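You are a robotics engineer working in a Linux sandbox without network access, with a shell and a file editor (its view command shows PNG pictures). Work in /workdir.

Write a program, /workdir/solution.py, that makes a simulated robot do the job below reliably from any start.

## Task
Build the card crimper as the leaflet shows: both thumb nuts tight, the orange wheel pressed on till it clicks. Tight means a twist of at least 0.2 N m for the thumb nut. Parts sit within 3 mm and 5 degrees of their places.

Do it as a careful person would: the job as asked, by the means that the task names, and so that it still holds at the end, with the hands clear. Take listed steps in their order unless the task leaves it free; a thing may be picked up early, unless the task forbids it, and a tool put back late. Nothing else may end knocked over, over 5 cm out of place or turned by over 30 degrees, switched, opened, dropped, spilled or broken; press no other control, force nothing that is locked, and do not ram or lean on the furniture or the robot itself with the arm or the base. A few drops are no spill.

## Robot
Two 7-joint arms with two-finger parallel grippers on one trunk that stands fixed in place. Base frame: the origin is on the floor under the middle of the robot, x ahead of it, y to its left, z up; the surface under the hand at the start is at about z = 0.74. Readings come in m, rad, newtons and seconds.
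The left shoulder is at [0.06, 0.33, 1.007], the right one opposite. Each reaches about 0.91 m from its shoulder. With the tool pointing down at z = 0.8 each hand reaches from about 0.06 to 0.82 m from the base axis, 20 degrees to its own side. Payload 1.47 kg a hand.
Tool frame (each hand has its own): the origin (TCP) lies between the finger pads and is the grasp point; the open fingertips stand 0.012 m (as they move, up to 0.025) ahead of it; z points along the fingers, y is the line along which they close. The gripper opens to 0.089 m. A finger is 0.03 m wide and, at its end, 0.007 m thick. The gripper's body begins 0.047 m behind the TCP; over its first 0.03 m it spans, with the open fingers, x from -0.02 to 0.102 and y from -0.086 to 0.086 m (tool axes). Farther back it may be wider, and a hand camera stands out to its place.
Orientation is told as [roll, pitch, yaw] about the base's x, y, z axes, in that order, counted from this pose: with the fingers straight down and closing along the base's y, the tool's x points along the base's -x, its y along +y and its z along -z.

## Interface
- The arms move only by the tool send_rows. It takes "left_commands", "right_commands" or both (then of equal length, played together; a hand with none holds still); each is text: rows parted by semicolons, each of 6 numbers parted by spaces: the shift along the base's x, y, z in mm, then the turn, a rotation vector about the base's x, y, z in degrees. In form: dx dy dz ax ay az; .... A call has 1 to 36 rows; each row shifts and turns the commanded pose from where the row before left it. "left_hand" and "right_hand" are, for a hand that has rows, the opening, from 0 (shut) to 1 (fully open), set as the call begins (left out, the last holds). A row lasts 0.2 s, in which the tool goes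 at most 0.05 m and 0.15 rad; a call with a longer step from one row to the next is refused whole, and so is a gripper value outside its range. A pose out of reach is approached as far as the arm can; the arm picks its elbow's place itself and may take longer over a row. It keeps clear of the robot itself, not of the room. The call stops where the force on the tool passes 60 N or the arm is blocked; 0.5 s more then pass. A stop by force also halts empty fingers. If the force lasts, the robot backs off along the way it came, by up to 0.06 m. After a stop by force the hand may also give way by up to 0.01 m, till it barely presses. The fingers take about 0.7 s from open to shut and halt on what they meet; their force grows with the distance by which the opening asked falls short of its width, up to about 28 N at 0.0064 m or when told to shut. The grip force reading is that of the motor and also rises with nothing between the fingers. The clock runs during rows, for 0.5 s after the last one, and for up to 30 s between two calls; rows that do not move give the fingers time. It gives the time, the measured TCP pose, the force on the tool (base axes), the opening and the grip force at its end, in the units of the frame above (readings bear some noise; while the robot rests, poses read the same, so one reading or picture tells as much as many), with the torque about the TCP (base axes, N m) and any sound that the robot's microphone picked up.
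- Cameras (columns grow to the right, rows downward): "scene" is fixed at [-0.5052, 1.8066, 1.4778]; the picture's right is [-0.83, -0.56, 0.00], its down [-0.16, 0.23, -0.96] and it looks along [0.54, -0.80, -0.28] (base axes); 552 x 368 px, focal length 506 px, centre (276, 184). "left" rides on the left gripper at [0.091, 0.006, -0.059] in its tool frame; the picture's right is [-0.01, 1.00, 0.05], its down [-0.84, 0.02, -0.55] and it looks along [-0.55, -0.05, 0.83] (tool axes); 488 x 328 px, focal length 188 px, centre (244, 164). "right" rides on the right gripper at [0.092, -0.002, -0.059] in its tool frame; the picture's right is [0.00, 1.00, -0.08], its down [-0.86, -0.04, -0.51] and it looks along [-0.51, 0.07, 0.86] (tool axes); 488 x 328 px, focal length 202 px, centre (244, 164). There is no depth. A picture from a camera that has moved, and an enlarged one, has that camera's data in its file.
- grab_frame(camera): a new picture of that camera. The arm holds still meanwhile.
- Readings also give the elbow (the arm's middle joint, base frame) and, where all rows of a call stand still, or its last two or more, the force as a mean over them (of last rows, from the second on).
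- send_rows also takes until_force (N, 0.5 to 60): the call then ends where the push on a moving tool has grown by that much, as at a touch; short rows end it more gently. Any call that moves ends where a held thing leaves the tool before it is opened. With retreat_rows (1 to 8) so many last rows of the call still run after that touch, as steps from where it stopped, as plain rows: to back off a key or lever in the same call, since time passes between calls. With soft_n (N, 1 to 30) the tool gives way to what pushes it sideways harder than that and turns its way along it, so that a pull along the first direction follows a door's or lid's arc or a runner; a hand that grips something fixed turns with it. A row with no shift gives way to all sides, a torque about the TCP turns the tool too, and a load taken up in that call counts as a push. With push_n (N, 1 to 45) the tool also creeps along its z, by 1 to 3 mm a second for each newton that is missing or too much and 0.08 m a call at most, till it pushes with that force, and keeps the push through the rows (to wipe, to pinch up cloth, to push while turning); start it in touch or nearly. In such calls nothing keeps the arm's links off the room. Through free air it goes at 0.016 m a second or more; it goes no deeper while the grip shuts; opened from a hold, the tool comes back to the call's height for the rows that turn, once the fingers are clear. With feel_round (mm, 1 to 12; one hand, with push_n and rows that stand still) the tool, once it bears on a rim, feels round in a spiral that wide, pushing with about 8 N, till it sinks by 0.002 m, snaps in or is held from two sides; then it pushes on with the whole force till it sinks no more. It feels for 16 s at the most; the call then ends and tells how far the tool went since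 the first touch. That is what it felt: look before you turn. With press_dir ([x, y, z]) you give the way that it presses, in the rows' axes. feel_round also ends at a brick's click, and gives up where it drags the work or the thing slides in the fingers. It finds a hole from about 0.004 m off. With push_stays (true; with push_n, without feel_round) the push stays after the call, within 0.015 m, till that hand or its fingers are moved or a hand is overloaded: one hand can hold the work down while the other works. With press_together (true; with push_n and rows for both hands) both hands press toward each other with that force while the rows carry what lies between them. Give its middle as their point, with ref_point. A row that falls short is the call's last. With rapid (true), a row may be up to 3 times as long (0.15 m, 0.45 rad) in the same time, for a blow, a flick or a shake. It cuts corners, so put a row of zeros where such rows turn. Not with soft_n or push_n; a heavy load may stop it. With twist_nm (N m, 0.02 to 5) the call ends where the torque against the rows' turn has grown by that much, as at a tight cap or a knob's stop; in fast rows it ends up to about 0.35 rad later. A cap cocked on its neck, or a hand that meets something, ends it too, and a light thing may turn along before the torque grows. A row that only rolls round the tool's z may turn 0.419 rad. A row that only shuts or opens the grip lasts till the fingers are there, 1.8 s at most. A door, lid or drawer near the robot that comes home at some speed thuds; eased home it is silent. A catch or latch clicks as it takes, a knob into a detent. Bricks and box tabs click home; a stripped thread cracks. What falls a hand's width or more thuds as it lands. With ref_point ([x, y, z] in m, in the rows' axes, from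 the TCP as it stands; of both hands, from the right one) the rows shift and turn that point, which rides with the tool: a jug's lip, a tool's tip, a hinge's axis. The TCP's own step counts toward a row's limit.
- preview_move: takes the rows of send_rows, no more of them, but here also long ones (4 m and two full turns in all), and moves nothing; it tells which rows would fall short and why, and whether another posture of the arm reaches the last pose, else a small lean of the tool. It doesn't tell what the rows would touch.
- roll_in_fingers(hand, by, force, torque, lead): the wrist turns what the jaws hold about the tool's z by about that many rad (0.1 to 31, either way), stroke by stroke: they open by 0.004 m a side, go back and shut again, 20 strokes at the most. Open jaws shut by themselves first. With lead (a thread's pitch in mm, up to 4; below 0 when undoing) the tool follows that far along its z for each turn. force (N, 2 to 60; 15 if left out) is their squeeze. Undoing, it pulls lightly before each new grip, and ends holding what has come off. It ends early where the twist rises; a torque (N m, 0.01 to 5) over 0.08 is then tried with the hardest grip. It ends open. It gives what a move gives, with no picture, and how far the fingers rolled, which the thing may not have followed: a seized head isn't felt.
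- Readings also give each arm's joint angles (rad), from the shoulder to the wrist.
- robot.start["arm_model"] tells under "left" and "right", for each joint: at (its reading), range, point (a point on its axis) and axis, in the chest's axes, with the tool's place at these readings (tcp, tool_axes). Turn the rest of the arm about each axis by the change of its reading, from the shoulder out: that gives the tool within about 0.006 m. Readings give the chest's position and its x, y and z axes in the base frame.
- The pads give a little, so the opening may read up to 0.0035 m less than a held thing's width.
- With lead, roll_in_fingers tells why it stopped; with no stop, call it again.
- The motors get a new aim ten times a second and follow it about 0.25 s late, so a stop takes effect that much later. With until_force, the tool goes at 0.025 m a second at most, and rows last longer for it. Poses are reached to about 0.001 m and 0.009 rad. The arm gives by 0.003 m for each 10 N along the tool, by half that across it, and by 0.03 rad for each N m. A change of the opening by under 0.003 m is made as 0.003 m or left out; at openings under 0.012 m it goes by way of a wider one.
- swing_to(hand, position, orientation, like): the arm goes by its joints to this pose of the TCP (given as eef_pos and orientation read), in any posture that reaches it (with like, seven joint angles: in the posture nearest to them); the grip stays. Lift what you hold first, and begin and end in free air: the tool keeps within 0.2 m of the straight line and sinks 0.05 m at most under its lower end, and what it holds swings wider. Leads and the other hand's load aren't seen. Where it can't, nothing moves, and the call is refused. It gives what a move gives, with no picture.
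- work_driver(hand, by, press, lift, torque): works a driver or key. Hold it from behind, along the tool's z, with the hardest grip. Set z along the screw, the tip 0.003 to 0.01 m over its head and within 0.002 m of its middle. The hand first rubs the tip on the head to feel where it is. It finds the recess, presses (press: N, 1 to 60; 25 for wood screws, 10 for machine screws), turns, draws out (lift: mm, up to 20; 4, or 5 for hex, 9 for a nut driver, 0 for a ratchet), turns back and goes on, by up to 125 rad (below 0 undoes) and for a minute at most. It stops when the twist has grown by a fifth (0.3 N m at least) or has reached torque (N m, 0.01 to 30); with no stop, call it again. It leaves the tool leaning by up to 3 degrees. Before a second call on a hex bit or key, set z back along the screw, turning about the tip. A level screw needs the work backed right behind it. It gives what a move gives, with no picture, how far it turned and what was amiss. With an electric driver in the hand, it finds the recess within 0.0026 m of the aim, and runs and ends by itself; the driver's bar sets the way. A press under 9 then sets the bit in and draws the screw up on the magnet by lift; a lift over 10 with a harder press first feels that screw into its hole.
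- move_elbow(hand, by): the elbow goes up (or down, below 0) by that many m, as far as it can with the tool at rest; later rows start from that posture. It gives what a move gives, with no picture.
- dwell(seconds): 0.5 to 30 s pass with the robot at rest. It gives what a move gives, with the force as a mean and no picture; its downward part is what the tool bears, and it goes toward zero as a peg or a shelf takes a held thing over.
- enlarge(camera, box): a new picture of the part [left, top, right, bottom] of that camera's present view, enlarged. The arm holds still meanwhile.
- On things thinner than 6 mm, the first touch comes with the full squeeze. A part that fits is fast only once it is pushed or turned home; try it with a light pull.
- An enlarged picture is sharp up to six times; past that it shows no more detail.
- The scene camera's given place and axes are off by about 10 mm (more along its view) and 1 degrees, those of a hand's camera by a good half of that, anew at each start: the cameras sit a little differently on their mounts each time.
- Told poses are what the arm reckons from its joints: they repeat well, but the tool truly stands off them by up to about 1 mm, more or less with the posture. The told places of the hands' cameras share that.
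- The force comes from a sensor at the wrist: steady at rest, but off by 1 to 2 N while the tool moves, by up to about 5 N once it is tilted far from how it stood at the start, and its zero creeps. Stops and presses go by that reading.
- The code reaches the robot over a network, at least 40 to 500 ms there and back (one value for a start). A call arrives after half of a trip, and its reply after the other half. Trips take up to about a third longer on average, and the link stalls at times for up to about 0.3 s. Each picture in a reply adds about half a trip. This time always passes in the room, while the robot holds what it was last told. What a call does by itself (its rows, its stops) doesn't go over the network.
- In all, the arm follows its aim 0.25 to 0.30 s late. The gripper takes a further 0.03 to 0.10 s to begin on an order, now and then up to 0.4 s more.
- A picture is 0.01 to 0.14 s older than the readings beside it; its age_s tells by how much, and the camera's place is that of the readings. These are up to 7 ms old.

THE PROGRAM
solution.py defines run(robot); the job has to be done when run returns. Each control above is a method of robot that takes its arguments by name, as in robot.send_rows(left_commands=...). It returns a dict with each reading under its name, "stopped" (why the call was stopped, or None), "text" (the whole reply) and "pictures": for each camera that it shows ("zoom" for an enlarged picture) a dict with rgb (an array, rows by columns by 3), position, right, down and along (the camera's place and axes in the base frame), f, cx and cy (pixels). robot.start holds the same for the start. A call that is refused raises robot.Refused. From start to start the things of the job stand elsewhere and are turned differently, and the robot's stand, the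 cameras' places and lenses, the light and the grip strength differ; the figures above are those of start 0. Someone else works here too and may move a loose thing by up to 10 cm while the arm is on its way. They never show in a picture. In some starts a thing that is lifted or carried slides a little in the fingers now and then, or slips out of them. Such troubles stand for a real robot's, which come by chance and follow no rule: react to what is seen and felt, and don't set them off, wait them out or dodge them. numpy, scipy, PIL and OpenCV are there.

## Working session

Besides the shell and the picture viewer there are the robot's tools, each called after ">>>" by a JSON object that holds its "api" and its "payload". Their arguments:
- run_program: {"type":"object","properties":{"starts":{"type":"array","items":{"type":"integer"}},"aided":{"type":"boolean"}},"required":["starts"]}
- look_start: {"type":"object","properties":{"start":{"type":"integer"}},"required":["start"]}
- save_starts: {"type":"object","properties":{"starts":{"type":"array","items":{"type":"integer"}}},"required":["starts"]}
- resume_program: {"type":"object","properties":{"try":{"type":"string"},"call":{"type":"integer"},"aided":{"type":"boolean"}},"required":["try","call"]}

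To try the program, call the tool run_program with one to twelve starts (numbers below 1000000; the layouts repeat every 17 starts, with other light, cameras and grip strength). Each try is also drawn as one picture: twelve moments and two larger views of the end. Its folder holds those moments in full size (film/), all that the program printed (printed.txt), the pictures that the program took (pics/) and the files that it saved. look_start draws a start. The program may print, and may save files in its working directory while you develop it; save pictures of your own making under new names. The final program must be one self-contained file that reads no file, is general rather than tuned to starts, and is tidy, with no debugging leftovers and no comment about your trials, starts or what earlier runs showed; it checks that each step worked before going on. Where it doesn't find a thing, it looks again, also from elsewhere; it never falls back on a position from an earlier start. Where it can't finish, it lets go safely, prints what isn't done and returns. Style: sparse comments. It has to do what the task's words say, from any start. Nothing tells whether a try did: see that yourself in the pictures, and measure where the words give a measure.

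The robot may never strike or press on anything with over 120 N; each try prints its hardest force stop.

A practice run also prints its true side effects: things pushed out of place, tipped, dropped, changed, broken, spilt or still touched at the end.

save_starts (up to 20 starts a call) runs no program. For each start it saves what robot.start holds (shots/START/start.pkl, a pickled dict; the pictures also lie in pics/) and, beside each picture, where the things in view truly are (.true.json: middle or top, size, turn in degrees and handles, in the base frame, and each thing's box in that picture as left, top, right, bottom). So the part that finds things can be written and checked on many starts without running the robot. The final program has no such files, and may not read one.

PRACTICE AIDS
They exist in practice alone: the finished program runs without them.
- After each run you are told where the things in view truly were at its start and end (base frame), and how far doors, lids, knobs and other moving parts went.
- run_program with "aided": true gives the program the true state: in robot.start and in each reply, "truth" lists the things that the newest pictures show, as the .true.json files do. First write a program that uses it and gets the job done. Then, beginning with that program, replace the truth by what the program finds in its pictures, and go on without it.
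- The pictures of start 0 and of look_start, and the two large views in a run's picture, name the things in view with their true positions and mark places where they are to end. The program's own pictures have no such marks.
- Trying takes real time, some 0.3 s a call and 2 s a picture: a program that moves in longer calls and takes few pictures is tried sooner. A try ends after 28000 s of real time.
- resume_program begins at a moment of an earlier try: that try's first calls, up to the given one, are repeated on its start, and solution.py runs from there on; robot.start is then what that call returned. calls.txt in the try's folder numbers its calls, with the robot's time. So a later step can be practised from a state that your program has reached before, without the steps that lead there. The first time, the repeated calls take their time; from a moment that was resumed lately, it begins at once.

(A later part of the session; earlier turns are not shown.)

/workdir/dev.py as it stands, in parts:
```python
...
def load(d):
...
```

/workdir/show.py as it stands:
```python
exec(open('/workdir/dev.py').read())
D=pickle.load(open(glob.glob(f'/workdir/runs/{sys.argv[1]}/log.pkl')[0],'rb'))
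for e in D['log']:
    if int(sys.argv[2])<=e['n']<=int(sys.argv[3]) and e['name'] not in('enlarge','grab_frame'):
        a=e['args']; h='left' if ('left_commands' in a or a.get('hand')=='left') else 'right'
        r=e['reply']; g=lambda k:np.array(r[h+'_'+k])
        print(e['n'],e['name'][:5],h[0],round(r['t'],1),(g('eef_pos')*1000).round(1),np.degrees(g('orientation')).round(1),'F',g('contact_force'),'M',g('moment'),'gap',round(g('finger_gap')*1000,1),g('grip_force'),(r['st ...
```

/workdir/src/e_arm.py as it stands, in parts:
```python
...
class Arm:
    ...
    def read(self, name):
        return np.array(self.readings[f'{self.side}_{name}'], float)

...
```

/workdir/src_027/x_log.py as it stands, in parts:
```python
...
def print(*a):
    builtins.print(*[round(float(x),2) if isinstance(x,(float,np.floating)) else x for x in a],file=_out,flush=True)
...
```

```bash
cd /workdir; ls runs/028_start225; tail -5 runs/028_start225/log.txt | cut -c1-200; tail -3 runs/028_start225/calls.txt; cat runs/028_start225/printed.txt; for s in 218 219 222 224 226 227 228 229 230; do echo == $s; grep -E "TROUBLE|LOST|miss|REFUS|RECHECK|holding|held down|rolled|limit" runs/028_start$s/log.txt | sed -e 's/the twist at the wrist rose to the torque asked for/TORQUE/' -e 's/  */ /g' | cut -c1-100 | awk '/rolled/{printf "%s ",$4; if($0~/TORQUE/) printf "T "; next} /held down/{print $0; next} /holding/{printf "%s ", $0; next}{print}' | cut -c1-200; done
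```

```text
calls.txt
film
film.png
log.txt
pics
printed.txt
solution.py
   spot drive roller 0 0.47 [854  62 757] T0 h6.3; 0.30 [723 372 750] T0 h-1.4;
   spot block 0
   spot nut 0
   spot board 0 0.82 [679 252 741] T0 h-0.4;
   spot feed table 0
97 165.8 s send_rows
98 165.9 s enlarge
99 166.0 s enlarge
== 218
 miss [-0.49 -0.33 0.68 0. -0. 0.19] 9.7 20.82
TROUBLE Failed('the block was not gripped')
TROUBLE Lost('the block is not where it was')
LOST the top bar slipped out of the fingers [562.84 303.84 864.3 ]
TROUBLE Lost('the top bar slipped out of the fingers')
 holding right 36.0 122.05 [-4.2 -1.7 13. ] [ 0.41 0.78 0.64 0.1 -0.09 0.12] 18.5 18.5 4.276 T  held down [-1.5 0. 10.6] [ 2.01 1.68 0.64 0.27 -0.32 0.06]
 holding left 28.0 137.82 [-2.7 1. 9.6] [ 1.04 0.02 0.04 -0.13 -0.1 -0.07] 18.5 18.5 4.171 T  held down [-0.8 0. 8.2] [ 1.94 -0.78 0.04 -0.08 -0.25 0.07]
 holding right 28.0 144.34 [-1.9 -1.6 9.2] [ 0.7 -0.34 -0.75 0.48 -0.22 0.1 ] 0.017 T  held down [-0.7 -0.4 8.2] [ 0.9 0.46 -0.45 0.54 -0.25 0.1 ]
RECHECK True
 holding left 36.0 139.39 [-2.2 2.8 8.6] [ 0.23 0.17 -0.69 -0.39 0.49 0.06] 0.541 T  held down [-1.2 0.2 7.1] [ 0.23 -1.43 -0.89 -0.59 0.3 -0.02]
RECHECK True
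== 219
 holding left 36.0 165.47 [-4.6 1.7 11.2] [-0.69 0.05 0.12 -0.36 -0.41 0.15] 18.5 15.638 T  held down [-4. 0.8 10.6] [-0.29 -0.35 0.02 -0.36 -0.41 0.15]
 holding left 20.0 155.52 [-4.9 1.4 11.4] [ 0.53 -0.08 1.06 0. 0.27 0.12] 18.326 15.237 T  held down [-3.8 0.8 10.3] [ 1.23 -0.38 1.26 -0.11 0.22 0.02]
 holding right 28.0 164.2 [-0.3 -0.7 8.1] [ 0.5 -0.06 -0.85 0.13 0. 0.09] 0.017 T  held down [-0.3 -0.7 8.2] [ 0.6 -0.06 -0.85 0.13 0. 0.21]
RECHECK True
 holding left 36.0 157.74 [-5.5 1.8 13.6] [ 0.96 0.43 1.39 -0.27 0.12 0.17] 0.192 T  held down [-4.3 2.4 13.1] [ 0.96 0.33 1.39 -0.15 0.1 0.22]
RECHECK True
== 222
TROUBLE Lost('the block is not where it was')
 holding right 20.0 153.61 [-3.8 -1.3 7.8] [0.07 0.38 0.13 0.11 0.11 0.05] 18.5 14.469 T  held down [-2.7 -0.6 7.4] [0.87 0.78 0.33 0.11 0. 0.01]
 holding left 28.0 139.9 [-3. 1.8 7.1] [-0.24 0.09 -0.95 -0.16 -0.09 0.31] 19.024  held down [-2.4 1.6 6.8] [ 0.06 -0.01 -0.95 -0.16 -0.09 0.19]
 holding left 28.0 139.9 [-2.7 1.9 6.9] [-0.01 0.18 -1.15 -0.01 -0.42 -0.05] 14.085 T  held down [-2.3 1.5 6.6] [ 0.29 0.08 -1.15 -0.01 -0.42 -0.05]
 holding right 28.0 155.97 [-3.1 -1.1 9.5] [ 0. -0.27 -0.18 -0.16 -0.14 -0.13] 0.017 T  held down [-4.1 -1.8 10.2] [-0.4 -0.67 -0.18 -0.18 -0.09 -0.01]
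RECHECK True
 holding left 36.0 155.11 [-2.9 2.5 9.8] [-0.53 1.16 -0.37 -0.03 0.07 -0.08] 0.017 T  held down [-2.7 2.3 9.8] [-0.43 1.16 -0.37 -0.03 0.07 -0.08]
RECHECK True
== 224
TROUBLE Lost('the block is not where it was')
LOST the block slipped out of the fingers [ 736.57 -436.83 772.57]
TROUBLE Lost('the block slipped out of the fingers')
 holding right 28.0 150.99 [-3.4 -1.6 10.1] [0.47 0.31 0.23 0.02 0. 0.07] 18.5 16.04 T  held down [-2. -1.4 9.2] [ 0.77 0.51 0.23 0.08 -0.1 0.07]
 holding left 36.0 132.96 [-2.7 2.4 9.5] [-0.34 -0.48 0.21 -0.21 0.14 -0.06] 18.5 15.638 T  held down [-1.6 2.1 9.1] [ 0.16 -0.68 0.21 -0.33 0.09 -0.02]
 holding right 28.0 156.9 [-3.5 -2.5 9.3] [ 0.25 -0.25 -1.4 0.07 0.11 0.21] 0.017 T  held down [-3.5 -2.6 9.1] [ 0.45 -0.25 -1.4 0.13 0.11 0.32]
RECHECK True
 globals()['TWIST']=0.22; robot.limit+=40; print('RECHECK',b.screw(b.base@place))
 raise Failed('the crimper could not be held down')
<run_path>.Failed: the crimper could not be held down
== 226
LOST the cheek slipped out of the fingers [735.4 297.29 922.43]
TROUBLE Lost('the cheek slipped out of the fingers')
TROUBLE Lost('the block is not where it was')
LOST the top bar slipped out of the fingers [545.34 129.06 885.75]
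TROUBLE Lost('the top bar slipped out of the fingers')
 holding left 20.0 150.55 [-2.6 1.1 6.8] [ 0.2 1.07 0.03 -0.12 -0.21 0.24] 18.5 18.5 1.937 T  held down [-1.7 0.9 6.1] [ 0.6 0.77 0.03 -0.2 -0.29 0.27]
 holding right 20.0 158.7 [-2.8 -2. 6.8] [ 0.51 -0.02 -1.75 0.38 0.12 -0.1 ] 18.5 18.5 1.937 T  held down [-1.3 -1.1 5.8] [ 1.01 0.48 -1.75 0.38 0.12 -0.1 ]
LOST the wheel slipped out of the fingers [ 595.06 -364.21 880.31]
TROUBLE Lost('the wheel slipped out of the fingers')
 holding right 28.0 161.78 [-1.4 -1.1 5.5] [ 0.23 0.09 -2.12 0.19 -0.17 0.09] 0.0 T  held down [-1.2 -1. 5.6] [ 0.23 0.09 -2.12 0.19 -0.17 0.09]
RECHECK True
 [668] stopped in row 8 (left hand): the force on the tool passed its limit at 63 N
 globals()['TWIST']=0.22; robot.limit+=40; print('RECHECK',b.screw(b.base@place))
<run_path>.Failed: the left arm did not arrive: stopped in row 8 (left hand): the force on the tool 
== 227
TROUBLE Lost('the feed table is not where it was')
 holding right 28.0 142.01 [-3. -1.9 8.3] [-0.24 -0.19 -0.61 -0. -0.05 0.14] 18.5 15.813 T  held down [-2.8 -1.5 10.1] [ 0.46 0.01 -0.41 0.08 -0.06 0.05]
 [457] stopped in row 8 (left hand): the force on the tool passed its limit at 60 N
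 raise Failed('the crimper could not be held down')
<run_path>.Failed: the crimper could not be held down
== 228
 holding left 36.0 145.41 [-0.1 1.6 5.4] [ 0.42 0.05 -1.92 -0.1 0.33 0.13] 18.5 13.369 T  held down [0.7 1.4 5.1] [ 0.52 -0.35 -2.02 -0.16 0.16 0.08]
 holding left 28.0 139.41 [-1.1 2.5 7.8] [-0.19 0.04 -1.22 0.23 0.21 -0.14] 18.151 13.91 T  held down [-0.7 2.3 7.8] [ 0.31 -0.36 -1.22 0.15 0.12 -0.14]
 holding right 28.0 138.51 [-3.4 -1.8 10.9] [-0.11 0.13 0.05 -0.15 0.28 -0.11] 0.017 T  held down [-3.2 -1.7 10.8] [ 0.09 0.13 0.15 -0.15 0.28 0.01]
RECHECK True
 [531] stopped in row 8 (left hand): the force on the tool passed its limit at 62 N
 globals()['TWIST']=0.22; robot.limit+=40; print('RECHECK',b.screw(b.base@place))
<run_path>.Failed: the left arm did not arrive: stopped in row 8 (left hand): the force on the tool 
== 229
TROUBLE Lost('the block is not where it was')
TROUBLE Lost('the block is not where it was')
 holding left 28.0 155.06 [-2.6 0.4 6.8] [-0.33 -0.18 -0.68 0.04 -0.07 0.02] 18.675 17.645 T  held down [-1.8 -0.5 6.1] [ 0.17 -0.58 -0.68 -0. -0.11 -0.02]
 holding left 28.0 149.37 [-4.1 0.9 9.8] [ 0.12 0.1 0.56 0.1 -0.35 0.06] 18.326 18.326 0.367 T  held down [-2.1 -0.6 8.4] [ 0.82 -0.5 0.26 -0.02 -0.46 0.06]
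 holding right 28.0 155.02 [-2.4 -0.3 6.7] [ 0.21 -0.06 -1.67 0.13 -0.11 -0.21] 0.367 T  held down [-2.2 -0.2 6.8] [ 0.21 -0.06 -1.67 0.13 -0.11 -0.21]
RECHECK True
 holding left 36.0 148.31 [-2.2 -0.4 4. ] [-0.44 0.71 -1.89 -0.31 0.23 -0.16] 0.0 T  held down [-1.9 -0.6 4. ] [-0.24 0.71 -1.89 -0.35 0.18 -0.11]
RECHECK True
== 230
 holding left 36.0 147.74 [-1.2 3. 6.3] [ 0.52 0.22 -0.29 -0.15 -0.49 -0.02] 18.5 18.5 4.154 T  held down [-0.8 2.2 5.3] [ 0.92 -0.28 -0.29 -0.26 -0.43 -0.16]
TROUBLE Lost('the nut is not where it was')
 holding left 28.0 147.0 [-1.4 3.1 6.6] [-0.13 0.27 -0.7 -0.07 -0. 0.03] 18.326 18.326 4.433 T  held down [-0.5 2.5 5.9] [ 0.37 -0.13 -0.7 -0.19 -0. 0.02]
 holding right 28.0 147.04 [-4.3 -0.5 12.6] [ 0.13 0.31 -0.39 -0.04 0.02 0.33] 0.175 T  held down [-4. -0.5 12.5] [ 0.33 0.41 -0.39 0.02 -0.01 0.33]
RECHECK True
 holding left 36.0 148.48 [-1.5 4.3 8.8] [ 0.14 0.3 -0.23 -0.21 0. -0.09] 0.122 T  held down [-1.5 4.3 8.7] [ 0.14 0.2 -0.23 -0.21 0. -0.09]
RECHECK True
```

```bash
cd /workdir; python3 show.py 028_start227 453 466 | cut -c1-200; echo; python3 show.py 028_start228 528 531 | cut -c1-200; echo;  python3 show.py 028_start224 551 554 | cut -c1-200; echo; python3 show.py 028_start226 666 668 | cut -c1-200; grep -B1 -A4 "19.024" runs/028_start222/log.txt | cut -c1-250
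```

```text
455 swing l 1007.4 [422.   57.9 906.3] [ -0.2 -36.1 -89.8] F [ 0.3 -0.6 -0.8] M [ 0.03  0.04 -0.07] gap 41.6 0.1 
456 send_ l 1008.6 [421.4  58.2 901.9] [  0.1 -35.6 -90.1] F [ 0.3 -0.6 -0.9] M [ 0.02  0.02 -0.06] gap 0.0 22.8 
457 send_ l 1010.7 [421.4  58.  793.5] [  0.1 -35.8 -90.1] F [ 0.2 -0.5 -0.9] M [ 0.    0.02 -0.05] gap 0.0 0.1 stopped in row 8 (left hand): the force on the tool passed its limit a
458 send_ l 1012.9 [421.2  58.5 905.6] [  0.1 -35.8 -90.1] F [ 0.1 -0.6 -0.9] M [ 0.04  0.01 -0.04] gap 0.0 0.0 
459 swing l 1016.1 [427.2 -68.6 908.8] [  0.   -0.1 126.2] F [-0.1 -0.3 -0.8] M [ 0.07 -0.03 -0.02] gap 0.0 0.1 
460 send_ l 1017.4 [426.3 -69.4 908.2] [ -0.1   0.1 126.2] F [ 0.  -0.2 -0.9] M [ 0.05 -0.01 -0.03] gap 41.9 0.0 
463 swing l 1022.1 [422.   57.7 906.1] [ -0.1 -35.9 -89.7] F [ 0.3 -0.6 -0.7] M [ 0.05  0.02 -0.05] gap 41.9 0.1 
464 send_ l 1023.3 [421.5  57.4 901.3] [  0.2 -36.  -90.3] F [ 0.3 -0.6 -0.8] M [ 0.03  0.03 -0.06] gap 0.0 22.3 
465 send_ l 1025.8 [421.6  57.3 792.7] [  0.8 -37.2 -91. ] F [-7.8  5.  19.8] M [-0.45  0.04 -0.22] gap 0.0 22.1 
466 send_ l 1027.2 [422.2  58.2 792.7] [  0.6 -36.8 -91. ] F [0.  2.  1.1] M [ 0.02  0.02 -0.04] gap 0.0 22.9 stopped in row 4 (left hand): the force on the tool changed by as much

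528 swing r 1283.5 [ 310.3 -403.5 1014.5] [ -0.2   0.  180. ] F [0.1 0.1 0.3] M [-0.01  0.02  0.01] gap 0.0 22.2 
529 swing l 1286.7 [353.3   3.1 917.1] [  0.  -36.  -65.2] F [0.6 0.7 0.8] M [-0.02  0.13 -0.05] gap 38.0 0.1 
530 send_ l 1288.0 [352.5   3.5 912.4] [  0.  -36.  -64.8] F [0.2 0.6 1.3] M [ 0.02  0.1  -0.02] gap 0.0 22.5 
531 send_ l 1290.0 [354.5   2.1 805.7] [  0.1 -36.6 -64.7] F [0.6 1.2 2. ] M [-0.08  0.11 -0.04] gap 0.0 0.0 stopped in row 8 (left hand): the force on the tool passed its limit a

551 swing l 1352.2 [329.6 -26.5 918.6] [-27.2 -24.6 -39.1] F [ 0.3  0.1 -0.2] M [-0.05  0.02  0.  ] gap 40.3 0.1 
552 send_ l 1353.5 [330.1 -26.6 908.6] [-27.2 -24.6 -39. ] F [ 0.8 -0.5 -0.2] M [ 0.02  0.09 -0.05] gap 0.0 19.5 
553 send_ l 1356.1 [330.1 -26.4 802.5] [-28.  -25.9 -38.9] F [-8.6  9.6 26.6] M [-0.49 -0.02 -0.13] gap 0.0 22.3 
554 send_ l 1357.8 [330.5 -25.6 802.6] [-27.5 -25.  -39. ] F [-0.5  3.5  2.5] M [-0.02  0.03 -0.01] gap 0.0 19.7 stopped in row 4 (left hand): the force on the tool changed by as much

666 swing l 1738.6 [354.9  61.7 912.4] [-27.1 -24.4 -39.1] F [0.  0.8 0. ] M [-0.1   0.01  0.02] gap 43.6 0.1 
667 send_ l 1740.1 [355.   62.9 903.9] [-27.1 -24.5 -38.9] F [-0.2  0.7 -0.3] M [-0.12 -0.01  0.04] gap 0.0 22.4 
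668 send_ l 1742.4 [355.6  62.9 798. ] [-27.7 -24.8 -38.8] F [-0.4  1.7  0.4] M [-0.08 -0.01  0.04] gap 0.0 0.0 stopped in row 8 (left hand): the force on the tool passed its limit a
  holding left 28.0 139.9 [-3.   1.8  7.1] [-0.24  0.09 -0.95 -0.16 -0.09  0.31]
   [453] fingers rolled: 19.024 | strokes: 7
   [454] right hand out of reach, approached as far as the arm can: row 7 (row 7: joint 7 at its end (1 is at the shoulder); short by 0.0 m and 0.122 rad)
  held down [-2.4  1.6  6.8] [ 0.06 -0.01 -0.95 -0.16 -0.09  0.19]
  split 29.73
  split 119.25
```

View /workdir/runs/028_start227/film.png

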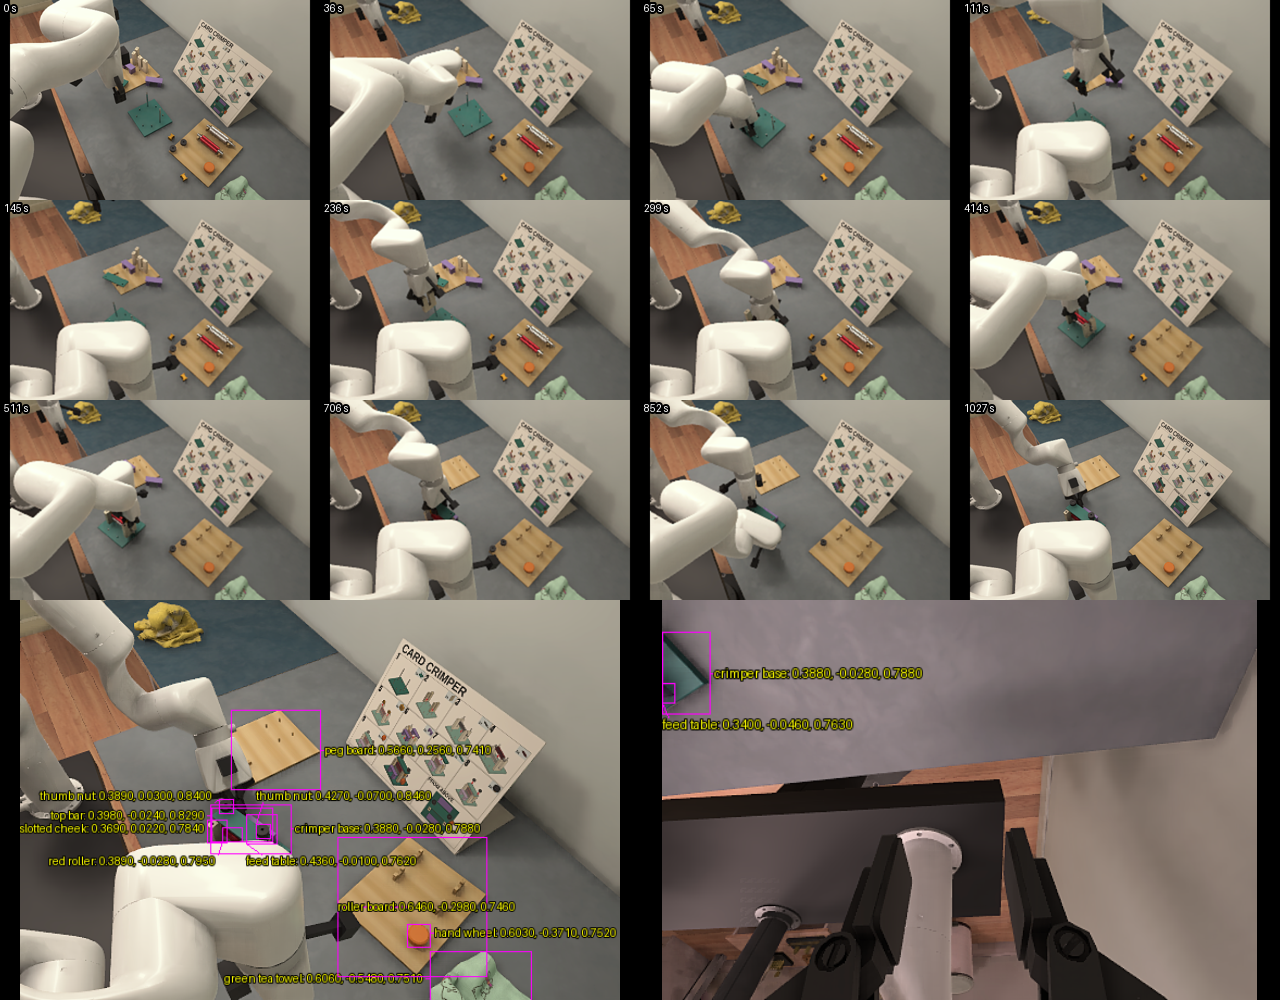

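```bash
cd /workdir && export OMP_NUM_THREADS=1 OPENBLAS_NUM_THREADS=1; cat > q.py <<'E'
exec(open('/workdir/dev.py').read())
for s in (222,219):
    D=pickle.load(open(f'/workdir/runs/028_start{s}/log.pkl','rb')); L=D['log']
    for i,e in enumerate(L):
        if e['name']=='roll_in_fingers':
            h=e['args']['hand']; print(s,e['n'],h[0],np.array(L[i-1]['read'][h+'_joint angles']),np.array(e['read'][h+'_joint angles']), round(np.degrees(L[i-1]['read'][h+'_orientation'][2])),round(np.degrees(e['read'][h+'_orientation'][2])))
print(D['start']['arm_model']['right']['range'][6])
E
python3 q.py; grep -c . runs/028_start225/log.txt; tail -22 runs/028_start225/log.txt | cut -c1-180; ls -la --time-style=full-iso runs/028_start225/ runs/028_start224/log.txt; ls runs/028_start225/pics | tail -4; grep -h split runs/028_start*/log.txt | awk '{print int($2/20)*20}' | sort -n | uniq -c
```

```text
222 403 l [ 0.62  0.07  0.07  2.19 -0.01  0.87  0.12] [ 0.3   0.09  0.39  2.19 -0.04  0.88 -2.65] 147 -13
222 405 l [ 0.41  0.08  0.28  2.2  -0.03  0.87  0.14] [ 0.32  0.09  0.37  2.19 -0.04  0.87 -1.25] 147 67
222 453 r [ 0.59  0.41  0.02  1.72 -0.01  1.   -0.12] [ 0.86  0.43 -0.28  1.72  0.14  1.    3.07] -138 34
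222 475 r [ 0.59  0.42  0.02  1.72 -0.01  1.   -0.11] [ 0.56  0.41  0.06  1.74 -0.03  0.98  0.82] -138 169
222 545 l [ 0.56  0.18  0.01  2.07 -0.01  0.89  0.03] [ 0.55  0.18  0.03  2.07 -0.01  0.89 -0.08] 148 142
222 559 r [ 0.54  0.27  0.02  1.96 -0.01  0.91  0.07] [ 0.54  0.27  0.02  1.96 -0.01  0.91  0.08] -151 -152
219 391 r [0.62 0.31 0.01 1.9  0.   0.93 0.02] [ 0.76  0.32 -0.14  1.9   0.06  0.93  2.79] -145 54
219 393 r [ 0.42  0.32  0.23  1.9  -0.09  0.93  0.09] [ 0.41  0.32  0.25  1.91 -0.11  0.92  0.23] -145 -152
219 440 r [ 0.65 -0.03  0.06  2.33  0.    0.84  0.1 ] [ 0.4  -0.02  0.31  2.33  0.02  0.84  2.72] -145 64
219 442 r [ 0.41 -0.02  0.29  2.33  0.01  0.83  0.09] [ 0.37 -0.03  0.34  2.35  0.01  0.81  0.01] -145 -140
219 514 l [ 0.52  0.14  0.11  2.15 -0.02  0.85 -0.04] [ 0.51  0.14  0.12  2.15 -0.02  0.85 -0.06] 141 140
219 528 r [ 0.47  0.14  0.11  2.14 -0.02  0.86 -0.04] [ 0.48  0.14  0.1   2.14 -0.02  0.86  0.17] -143 -156
[-3.05433, 3.05433]
18
calib [591.67 -10.54 737.13] -95.95 106.01 [0.85 0.85] [-4.68  0.35  2.22 -0.69 -0.23  0.37]
calib [590.97 -11.97 736.73] -95.98 105.87 [0.85 0.86] [-7.1   0.83  2.12  0.27  0.23 -0.27]
tow right [ 31.76 -56.11  25.41] 0.0 26.03 200.0 [ 0.13 -0.25  0.    0.    0.   -0.  ] 0.87
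  gap 6.4
  predicted [395.96 -30.67 736.73] -113.02
find_base [395.86 -30.47 736.73] -111.55 [0.86 0.62 0.86 0.62 0.86 0.62 0.62 0.86] 0.86
calib [396.01 -30.21 736.65] -111.78 105.9 [0.77 0.86] [-7.07  1.    2.04  0.17  0.25 -0.09]
calib [396.52 -29.14 737.16] -111.45 105.81 [0.6 0.8] [-4.7   0.25  2.17 -0.73 -0.19  0.32]
   spot top bar 0 0.83 [580 257 763] T0 h22.1; 0.59 [422  33 753] T0 h11.6;
   spot feed table 0 0.78 [679 173 767] T0 h9.2; 0.51 [814 362 763] T19 h0.1;
   spot cheek 0 0.82 [760 321 791] T0 h9.8; 0.82 [756 239 791] T0 h9.9; 0.31 [735 278 782] T2 h0.1;
   spot red roller 0
   spot wheel 0
   spot drive roller 0 0.47 [854  62 757] T0 h6.3; 0.30 [723 372 750] T0 h-1.4;
   spot block 0
   spot nut 0
   spot board 0 0.82 [679 252 741] T0 h-0.4;
   spot feed table 0
-rw-r--r-- 1 agent agent 9741 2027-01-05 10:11:42.156110648 +0000 runs/028_start224/log.txt

runs/028_start225/:
total 1556
drwxr-xr-x  4 agent agent    4096 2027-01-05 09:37:17.008023543 +0000 .
drwxr-xr-x 83 agent agent    4096 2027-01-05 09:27:00.147997525 +0000 ..
-rw-r--r--  1 agent agent    1912 1970-01-01 00:00:00.000000000 +0000 calls.txt
drwxr-xr-x  2 agent agent    4096 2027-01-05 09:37:16.776023533 +0000 film
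-rw-r--r--  1 agent agent 1471771 1970-01-01 00:00:00.000000000 +0000 film.png
-rw-r--r--  1 agent agent    1071 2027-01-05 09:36:55.428022633 +0000 log.txt
drwxr-xr-x  2 agent agent    4096 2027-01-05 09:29:03.439159872 +0000 pics
-rw-r--r--  1 agent agent       0 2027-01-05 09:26:41.148273628 +0000 printed.txt
-rw-r--r--  1 agent agent   93278 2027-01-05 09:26:40.840980618 +0000 solution.py
122_zoom.json
122_zoom.png
123_zoom.json
123_zoom.png
     17 0
     18 20
      2 40
      1 60
      1 100
```

```bash
cd /workdir && python3 - <<'E'
import glob,os,time
for r in sorted(glob.glob('runs/02[48]_start*')):
    t=sorted(os.path.getmtime(f) for f in glob.glob(r+'/pics/*.png'))
    t=[x for x in t if x>1e9]
    g=sorted(((round(b-a),i) for i,(a,b) in enumerate(zip(t,t[1:]))),reverse=True)[:3]
    print(r[-12:],time.strftime('%H:%M:%S',time.gmtime(os.path.getmtime(r+'/solution.py'))),g)
E
free -m; cat /sys/fs/cgroup/memory.max /sys/fs/cgroup/memory.peak /sys/fs/cgroup/memory.events 2>/dev/null; nproc; dmesg 2>/dev/null | tail -5
```

```text
024_start204 04:38:53 []
024_start205 04:38:56 []
024_start206 04:40:30 []
024_start207 04:37:21 []
024_start208 04:37:24 []
024_start209 04:38:52 []
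024_start210 04:40:38 []
024_start211 04:37:36 []
024_start212 04:40:38 []
024_start213 04:40:40 []
024_start214 04:37:21 []
024_start215 04:38:49 []
028_start218 09:26:00 []
028_start219 09:25:12 []
028_start221 09:26:20 []
028_start222 09:27:00 []
028_start223 09:26:09 []
028_start224 09:25:26 []
028_start225 09:26:40 []
028_start226 09:25:25 []
028_start227 09:25:54 []
028_start228 09:26:52 []
028_start229 09:25:37 []
028_start230 09:26:56 []
               total        used        free      shared  buff/cache   available
Mem:            3983         359        3111          13         744        3623
Swap:              0           0           0
2
```

```bash
cd /workdir && cat src/c_view.py; cat det.py
```

```text
# ---------------------------------------------------------------- pictures

def span(value, low, high, blur=0.04):
    return np.clip(0.5 + np.minimum(value - low, high - value) / (2 * blur), 0, 1)


# Membership from r = log(red / green), b = log(blue / green) and g = log(green), all relative to the table's grey.
COLOURS = {
    'teal': lambda r, b, g: span(r, -2, -0.18) * span(b - 0.3 * r, -0.03, 1),
    'purple': lambda r, b, g: span(r + b, 0.2, 2) * span(b, 0, 1) * span(r, 0.05, 0.45),
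    'brass': lambda r, b, g: span(b + 1.3 * r, -3, -0.17) * span(r + 0.22 * b, -0.22, 0.27) * span(r - b, 0.25, 4),
    'orange': lambda r, b, g: span(r + 0.2 * b, 0.22, 0.6) * span(b, -3, -0.3),
    'red': lambda r, b, g: span(r + 0.5 * b, 0.42, 4, 0.1),
    'black': lambda r, b, g: span(r, -0.07, 0.17) * span(b, -0.2, 0.12) * span(g, -3, 0.05, 0.25),
    'steel': lambda r, b, g: span(r - b, -0.12, 0.27) * span(r, -0.09, 0.16),
    'cream': lambda r, b, g: span(r - b, 0.1, 0.58) * span(r, 0, 0.27),
    'paper': lambda r, b, g: span(r - b, -0.12, 0.28) * span(r, -0.07, 0.14) * span(g, 0.25, 3, 0.1),
    'mint': lambda r, b, g: span(r, -0.26, -0.045, 0.02) * span(b, -0.3, -0.035, 0.02),
    'wood': lambda r, b, g: span(r - b, 0.27, 0.7) * span(r, 0.07, 0.3),
}
BEARINGS = 12


class View:
    """A picture of a hand's camera, with the tool's pose at that moment."""

    def __init__(self, picture, arm):
        self.arm, self.gap = arm, arm.gap
        self.tool = arm.offset @ camera_pose(picture) @ inv(arm.told_mount)
        self.rgb = np.asarray(picture['rgb'], np.uint8)
        self.f, self.centre = picture['f'], np.array([picture['cx'], picture['cy']]) - 0.5
        self.size = np.array(self.rgb.shape[1::-1])
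        self.tone = cv2.GaussianBlur(self.rgb.astype(np.float32), (0, 0), 0.7)
        self.cache = {}
        self.grey = self.table_grey(arm.hues)

    @property
    def pose(self):
        return self.tool @ self.arm.mount

    def pixels(self, local):
        return local[..., :2] / np.maximum(local[..., 2:], 1.0) * self.f + self.centre

    def project(self, points):
        return self.pixels(apply(inv(self.pose), points))

    def inside(self, pixels, margin=2):
        x, y = pixels[..., 0], pixels[..., 1]
        return (np.minimum(x, y) >= margin) & (x <= self.size[0] - 1 - margin) & (y <= self.size[1] - 1 - margin)

    def lookup(self, image, pixels):
        column, row = (np.clip(pixels[..., k] + 0.5, 0, self.size[k] - 1).astype(int) for k in (0, 1))
        return image[row, column] * self.inside(pixels, 0)

    def cast(self, pixels, height):
        """Where the rays of these pixels meet a level plane."""
        pose = self.pose
        pixels = np.atleast_2d(pixels)
        rays = np.c_[(pixels - self.centre) / self.f, np.ones(len(pixels))] @ pose[:3, :3].T
        return pose[:3, 3] + rays * (height - pose[2, 3]) / np.minimum(rays[:, 2:], -1e-3)

    def table_grey(self, known):
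        """The table's colour: its hue from the camera's first pictures, which show much of it, its brightness from this."""
        tones = self.tone[::3, ::3][self.clear()[::3, ::3] > 0] + 10
        tones = tones[abs(tones[:, 1] - 125) < 70]
        hues, hue = np.log(tones / tones[:, 1:2]), np.zeros(3)
        if len(known) < 9:
            for width in (0.2, 0.08, 0.05):
                hue = np.median(np.vstack([hue, hues[abs(hues - hue).max(1) < width]]), axis=0)
            known.append(hue)
        hue = np.median(known, axis=0)
        return np.median(np.r_[tones[abs(hues - hue).max(1) < 0.05, 1], [105] * 1000]) * np.exp(hue) - 10

    def colour(self, name):
        if name not in self.cache:
            r, g, b = np.moveaxis(np.log((self.tone + 10) / (self.grey + 10)), 2, 0)
            self.cache[name] = (COLOURS[name](r - g, b - g, g) * self.clear()).astype(np.float32)
        return self.cache[name]

    def fingers(self):
        return [(FINGER, inv(self.arm.mount) @ pose, 1.0) for pose in finger_poses(self.gap)]

    def cover(self, screens):
        mask = np.zeros(self.rgb.shape[:2], np.uint8)
        for shape, local, *_ in screens:
            for piece in shape.pieces:
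                points = apply(local, piece.points)
                if points[:, 2].min() > 2:
                    cv2.fillConvexPoly(mask, cv2.convexHull(np.round(self.pixels(points)).astype(np.int32)), 1)
        return mask

    def clear(self):
        """1 where the hand's own fingers are not in the way."""
        if 'clear' not in self.cache:
            self.cache['clear'] = 1 - cv2.dilate(self.cover(self.fingers()), np.ones((7, 7))).astype(np.float32)
        return self.cache['clear']

    def edge_maps(self, shrink):
        """For each bearing, a shrunken and blurred map of the edges that face that way."""
        if shrink not in self.cache:
            tone = np.log(cv2.resize(self.tone, None, fx=1 / shrink, fy=1 / shrink, interpolation=cv2.INTER_AREA) + 25)
            gx, gy = (cv2.Sobel(tone, -1, *order, scale=1 / 8) for order in ((1, 0), (0, 1)))
            double = ((gx + 1j * gy) ** 2).sum(2)
            strength = np.sqrt(abs(double))
            weight = np.clip((strength - 0.012) / 0.05, 0, 1) * (strength / (cv2.dilate(strength, np.ones((3, 3))) + 1e-6)) ** 2
            cone = -0.1 * norm(np.mgrid[-2:3, -2:3], axis=0) ** 2
            facing = [np.cos(np.angle(double) - 2 * np.pi * k / BEARINGS).clip(0) ** 2 for k in range(BEARINGS)]
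            self.cache[shrink] = np.array([ndimage.grey_dilation(weight * f, structure=cone) for f in facing], np.float32)
        return self.cache[shrink]

    def steps(self, pixels, normals, reach):
        """Strength of the picture's edges across each point, at every half pixel within reach."""
        offsets = np.arange(-2 * reach - 2, 2 * reach + 3) / 2
        line = pixels[:, None] + offsets[:, None] * normals[:, None]
        side = (normals[:, ::-1] * [1, -1])[:, None]
        tones = sum(sample(self.tone, line + k * side) for k in (-1.5, 0, 1.5)) / 3
        return offsets[1:-1], norm(tones[:, 2:] - tones[:, :-2], axis=2) / (tones.mean((1, 2))[:, None] + 25)

    def nearest_edges(self, pixels, normals, reach):
        offsets, strength = self.steps(pixels, normals, int(np.ceil(reach)))
        before, here, after = strength[:, :-2], strength[:, 1:-1], strength[:, 2:]
        peak = here * ((here >= before) & (here > after))
        best = (np.sqrt(peak) * np.exp(-(offsets[1:-1] / reach) ** 2)).argmax(1)
        rows = np.arange(len(best))
        a, b, c = before[rows, best], here[rows, best], after[rows, best]
        fine = np.clip(0.25 * (c - a) / np.maximum(2 * b - a - c, 1e-6), -0.25, 0.25)
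        return offsets[1:-1][best] + fine, np.clip((peak[rows, best] - 0.015) / 0.05, 0, 1)


def camera_pose(picture):
    T = shift(*np.array(picture['position']) * 1000)
    T[:3, :3] = Rotation.from_matrix(np.c_[picture['right'], picture['down'], picture['along']]).as_matrix()
    return T


def sample(image, pixels):
    grid = np.clip(pixels, -5, 9999).astype(np.float32)
    return cv2.remap(image, grid, None, cv2.INTER_LINEAR, borderMode=cv2.BORDER_REPLICATE)


def outline(view, shape, local, screens):
    """Visible edge points of a shape; its pose and those of the screens are in the camera's frame."""
    index = shape.edges_seen(inv(local)[:3, 3])
    points = apply(local, shape.edge[index])
    pixels = view.pixels(points)
    along = view.pixels(points + 0.1 * shape.tangent[index] @ local[:3, :3].T) - pixels
    keep = view.inside(pixels, 3) & (points[:, 2] > 15) & (norm(along, axis=1) * points[:, 2] > 0.02 * view.f)
    for other, pose, margin in screens:
        back = inv(pose)
        keep[keep] = ~other.hides(apply(back, points[keep]), back[:3, 3], margin)
    return index[keep], pixels[keep], unit(along[keep])[:, ::-1] * [1, -1]


def support(view, shape, local, screens):
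    """For each visible edge point of the shape: its index, and how well an edge of the picture bears it out."""
    index, pixels, normals = outline(view, shape, local, screens)
    if not len(index):
        return index, np.zeros(0)
    miss, weight = view.nearest_edges(pixels, normals, 2)
    slack = max(0.9, 0.35 * view.f / norm(apply(local, shape.middle)))
    return index, weight * np.exp(-0.5 * (miss / slack) ** 2)


def mean_support(items):
    scores = np.concatenate([support(*item)[1] for item in items])
    return scores.sum() / max(len(scores), 25)


def fit_edges(scene, spread, reaches, start=None):
    """Finds the x for which scene(x), a list of (view, shape, local pose, screens), lies on the pictures' edges."""
    spread = np.asarray(spread, float)
    x = np.zeros(len(spread)) if start is None else np.array(start, float)
    free = np.flatnonzero(spread > 0)
    for reach in reaches:
        items = scene(x)
        varied = [scene(x + 1e-3 * np.eye(len(x))[k]) for k in free]
        slopes, misses, weights = [], [], []
        for i, (view, shape, local, screens) in enumerate(items):
            index, pixels, normals = outline(view, shape, local, screens)
            if len(index):
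                miss, weight = view.nearest_edges(pixels, normals, reach)
                moved = [view.pixels(apply(v[i][2], v[i][1].edge[index])) for v in varied]
                slopes.append(((np.array(moved) - pixels) * normals).sum(2).T / 1e-3)
                misses.append(miss)
                weights.append(weight)
        if not slopes:
            break
        J, miss, weight = np.vstack(slopes), np.concatenate(misses), np.concatenate(weights)
        prior = (1.0 + 0.5 * reach) ** 2 / spread[free] ** 2
        step = np.zeros(len(free))
        for width in np.array([0.8, 0.5, 0.35, 0.25]) * max(reach, 2.0):
            w = weight / (1 + ((miss - J @ step) / width) ** 2) ** 2
            step = np.linalg.solve(J.T @ (J * w[:, None]) + np.diag(prior), J.T @ (w * miss) - prior * x[free])
        x[free] += step
    return x


exec(open('/workdir/dev.py').read())
import builtins
out=[]
def print(*a):
    if a[0]=='   spot': out.append(a[1][:2]+':'+','.join(x[:4][1:] for x in a[3:]))
for r in (ALL+sys.argv[2:])[int(sys.argv[1])::2]:
    D,arms,V,S=load2(r); views=[v for v in V if v.tag=='survey'][:12]; S=D['states'][min(D['states'])] if D.get('states') else S
    b=with_arms(bench(S),D); b.loose=[]; b.built=[]; out.clear(); t0=time.time()
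    b.views_round=lambda p:[v for v in views if v.arm.side==('left' if p[1]>b.origin[1] else 'right')]
    b.survey()
    builtins.print(r[-3:],'L',[(round(float(t.score),2),(t.pose[:2,3]-b.origin[:2]).round().tolist()) for t in b.clutter],' '.join(out),round(time.time()-t0),flush=True)
```

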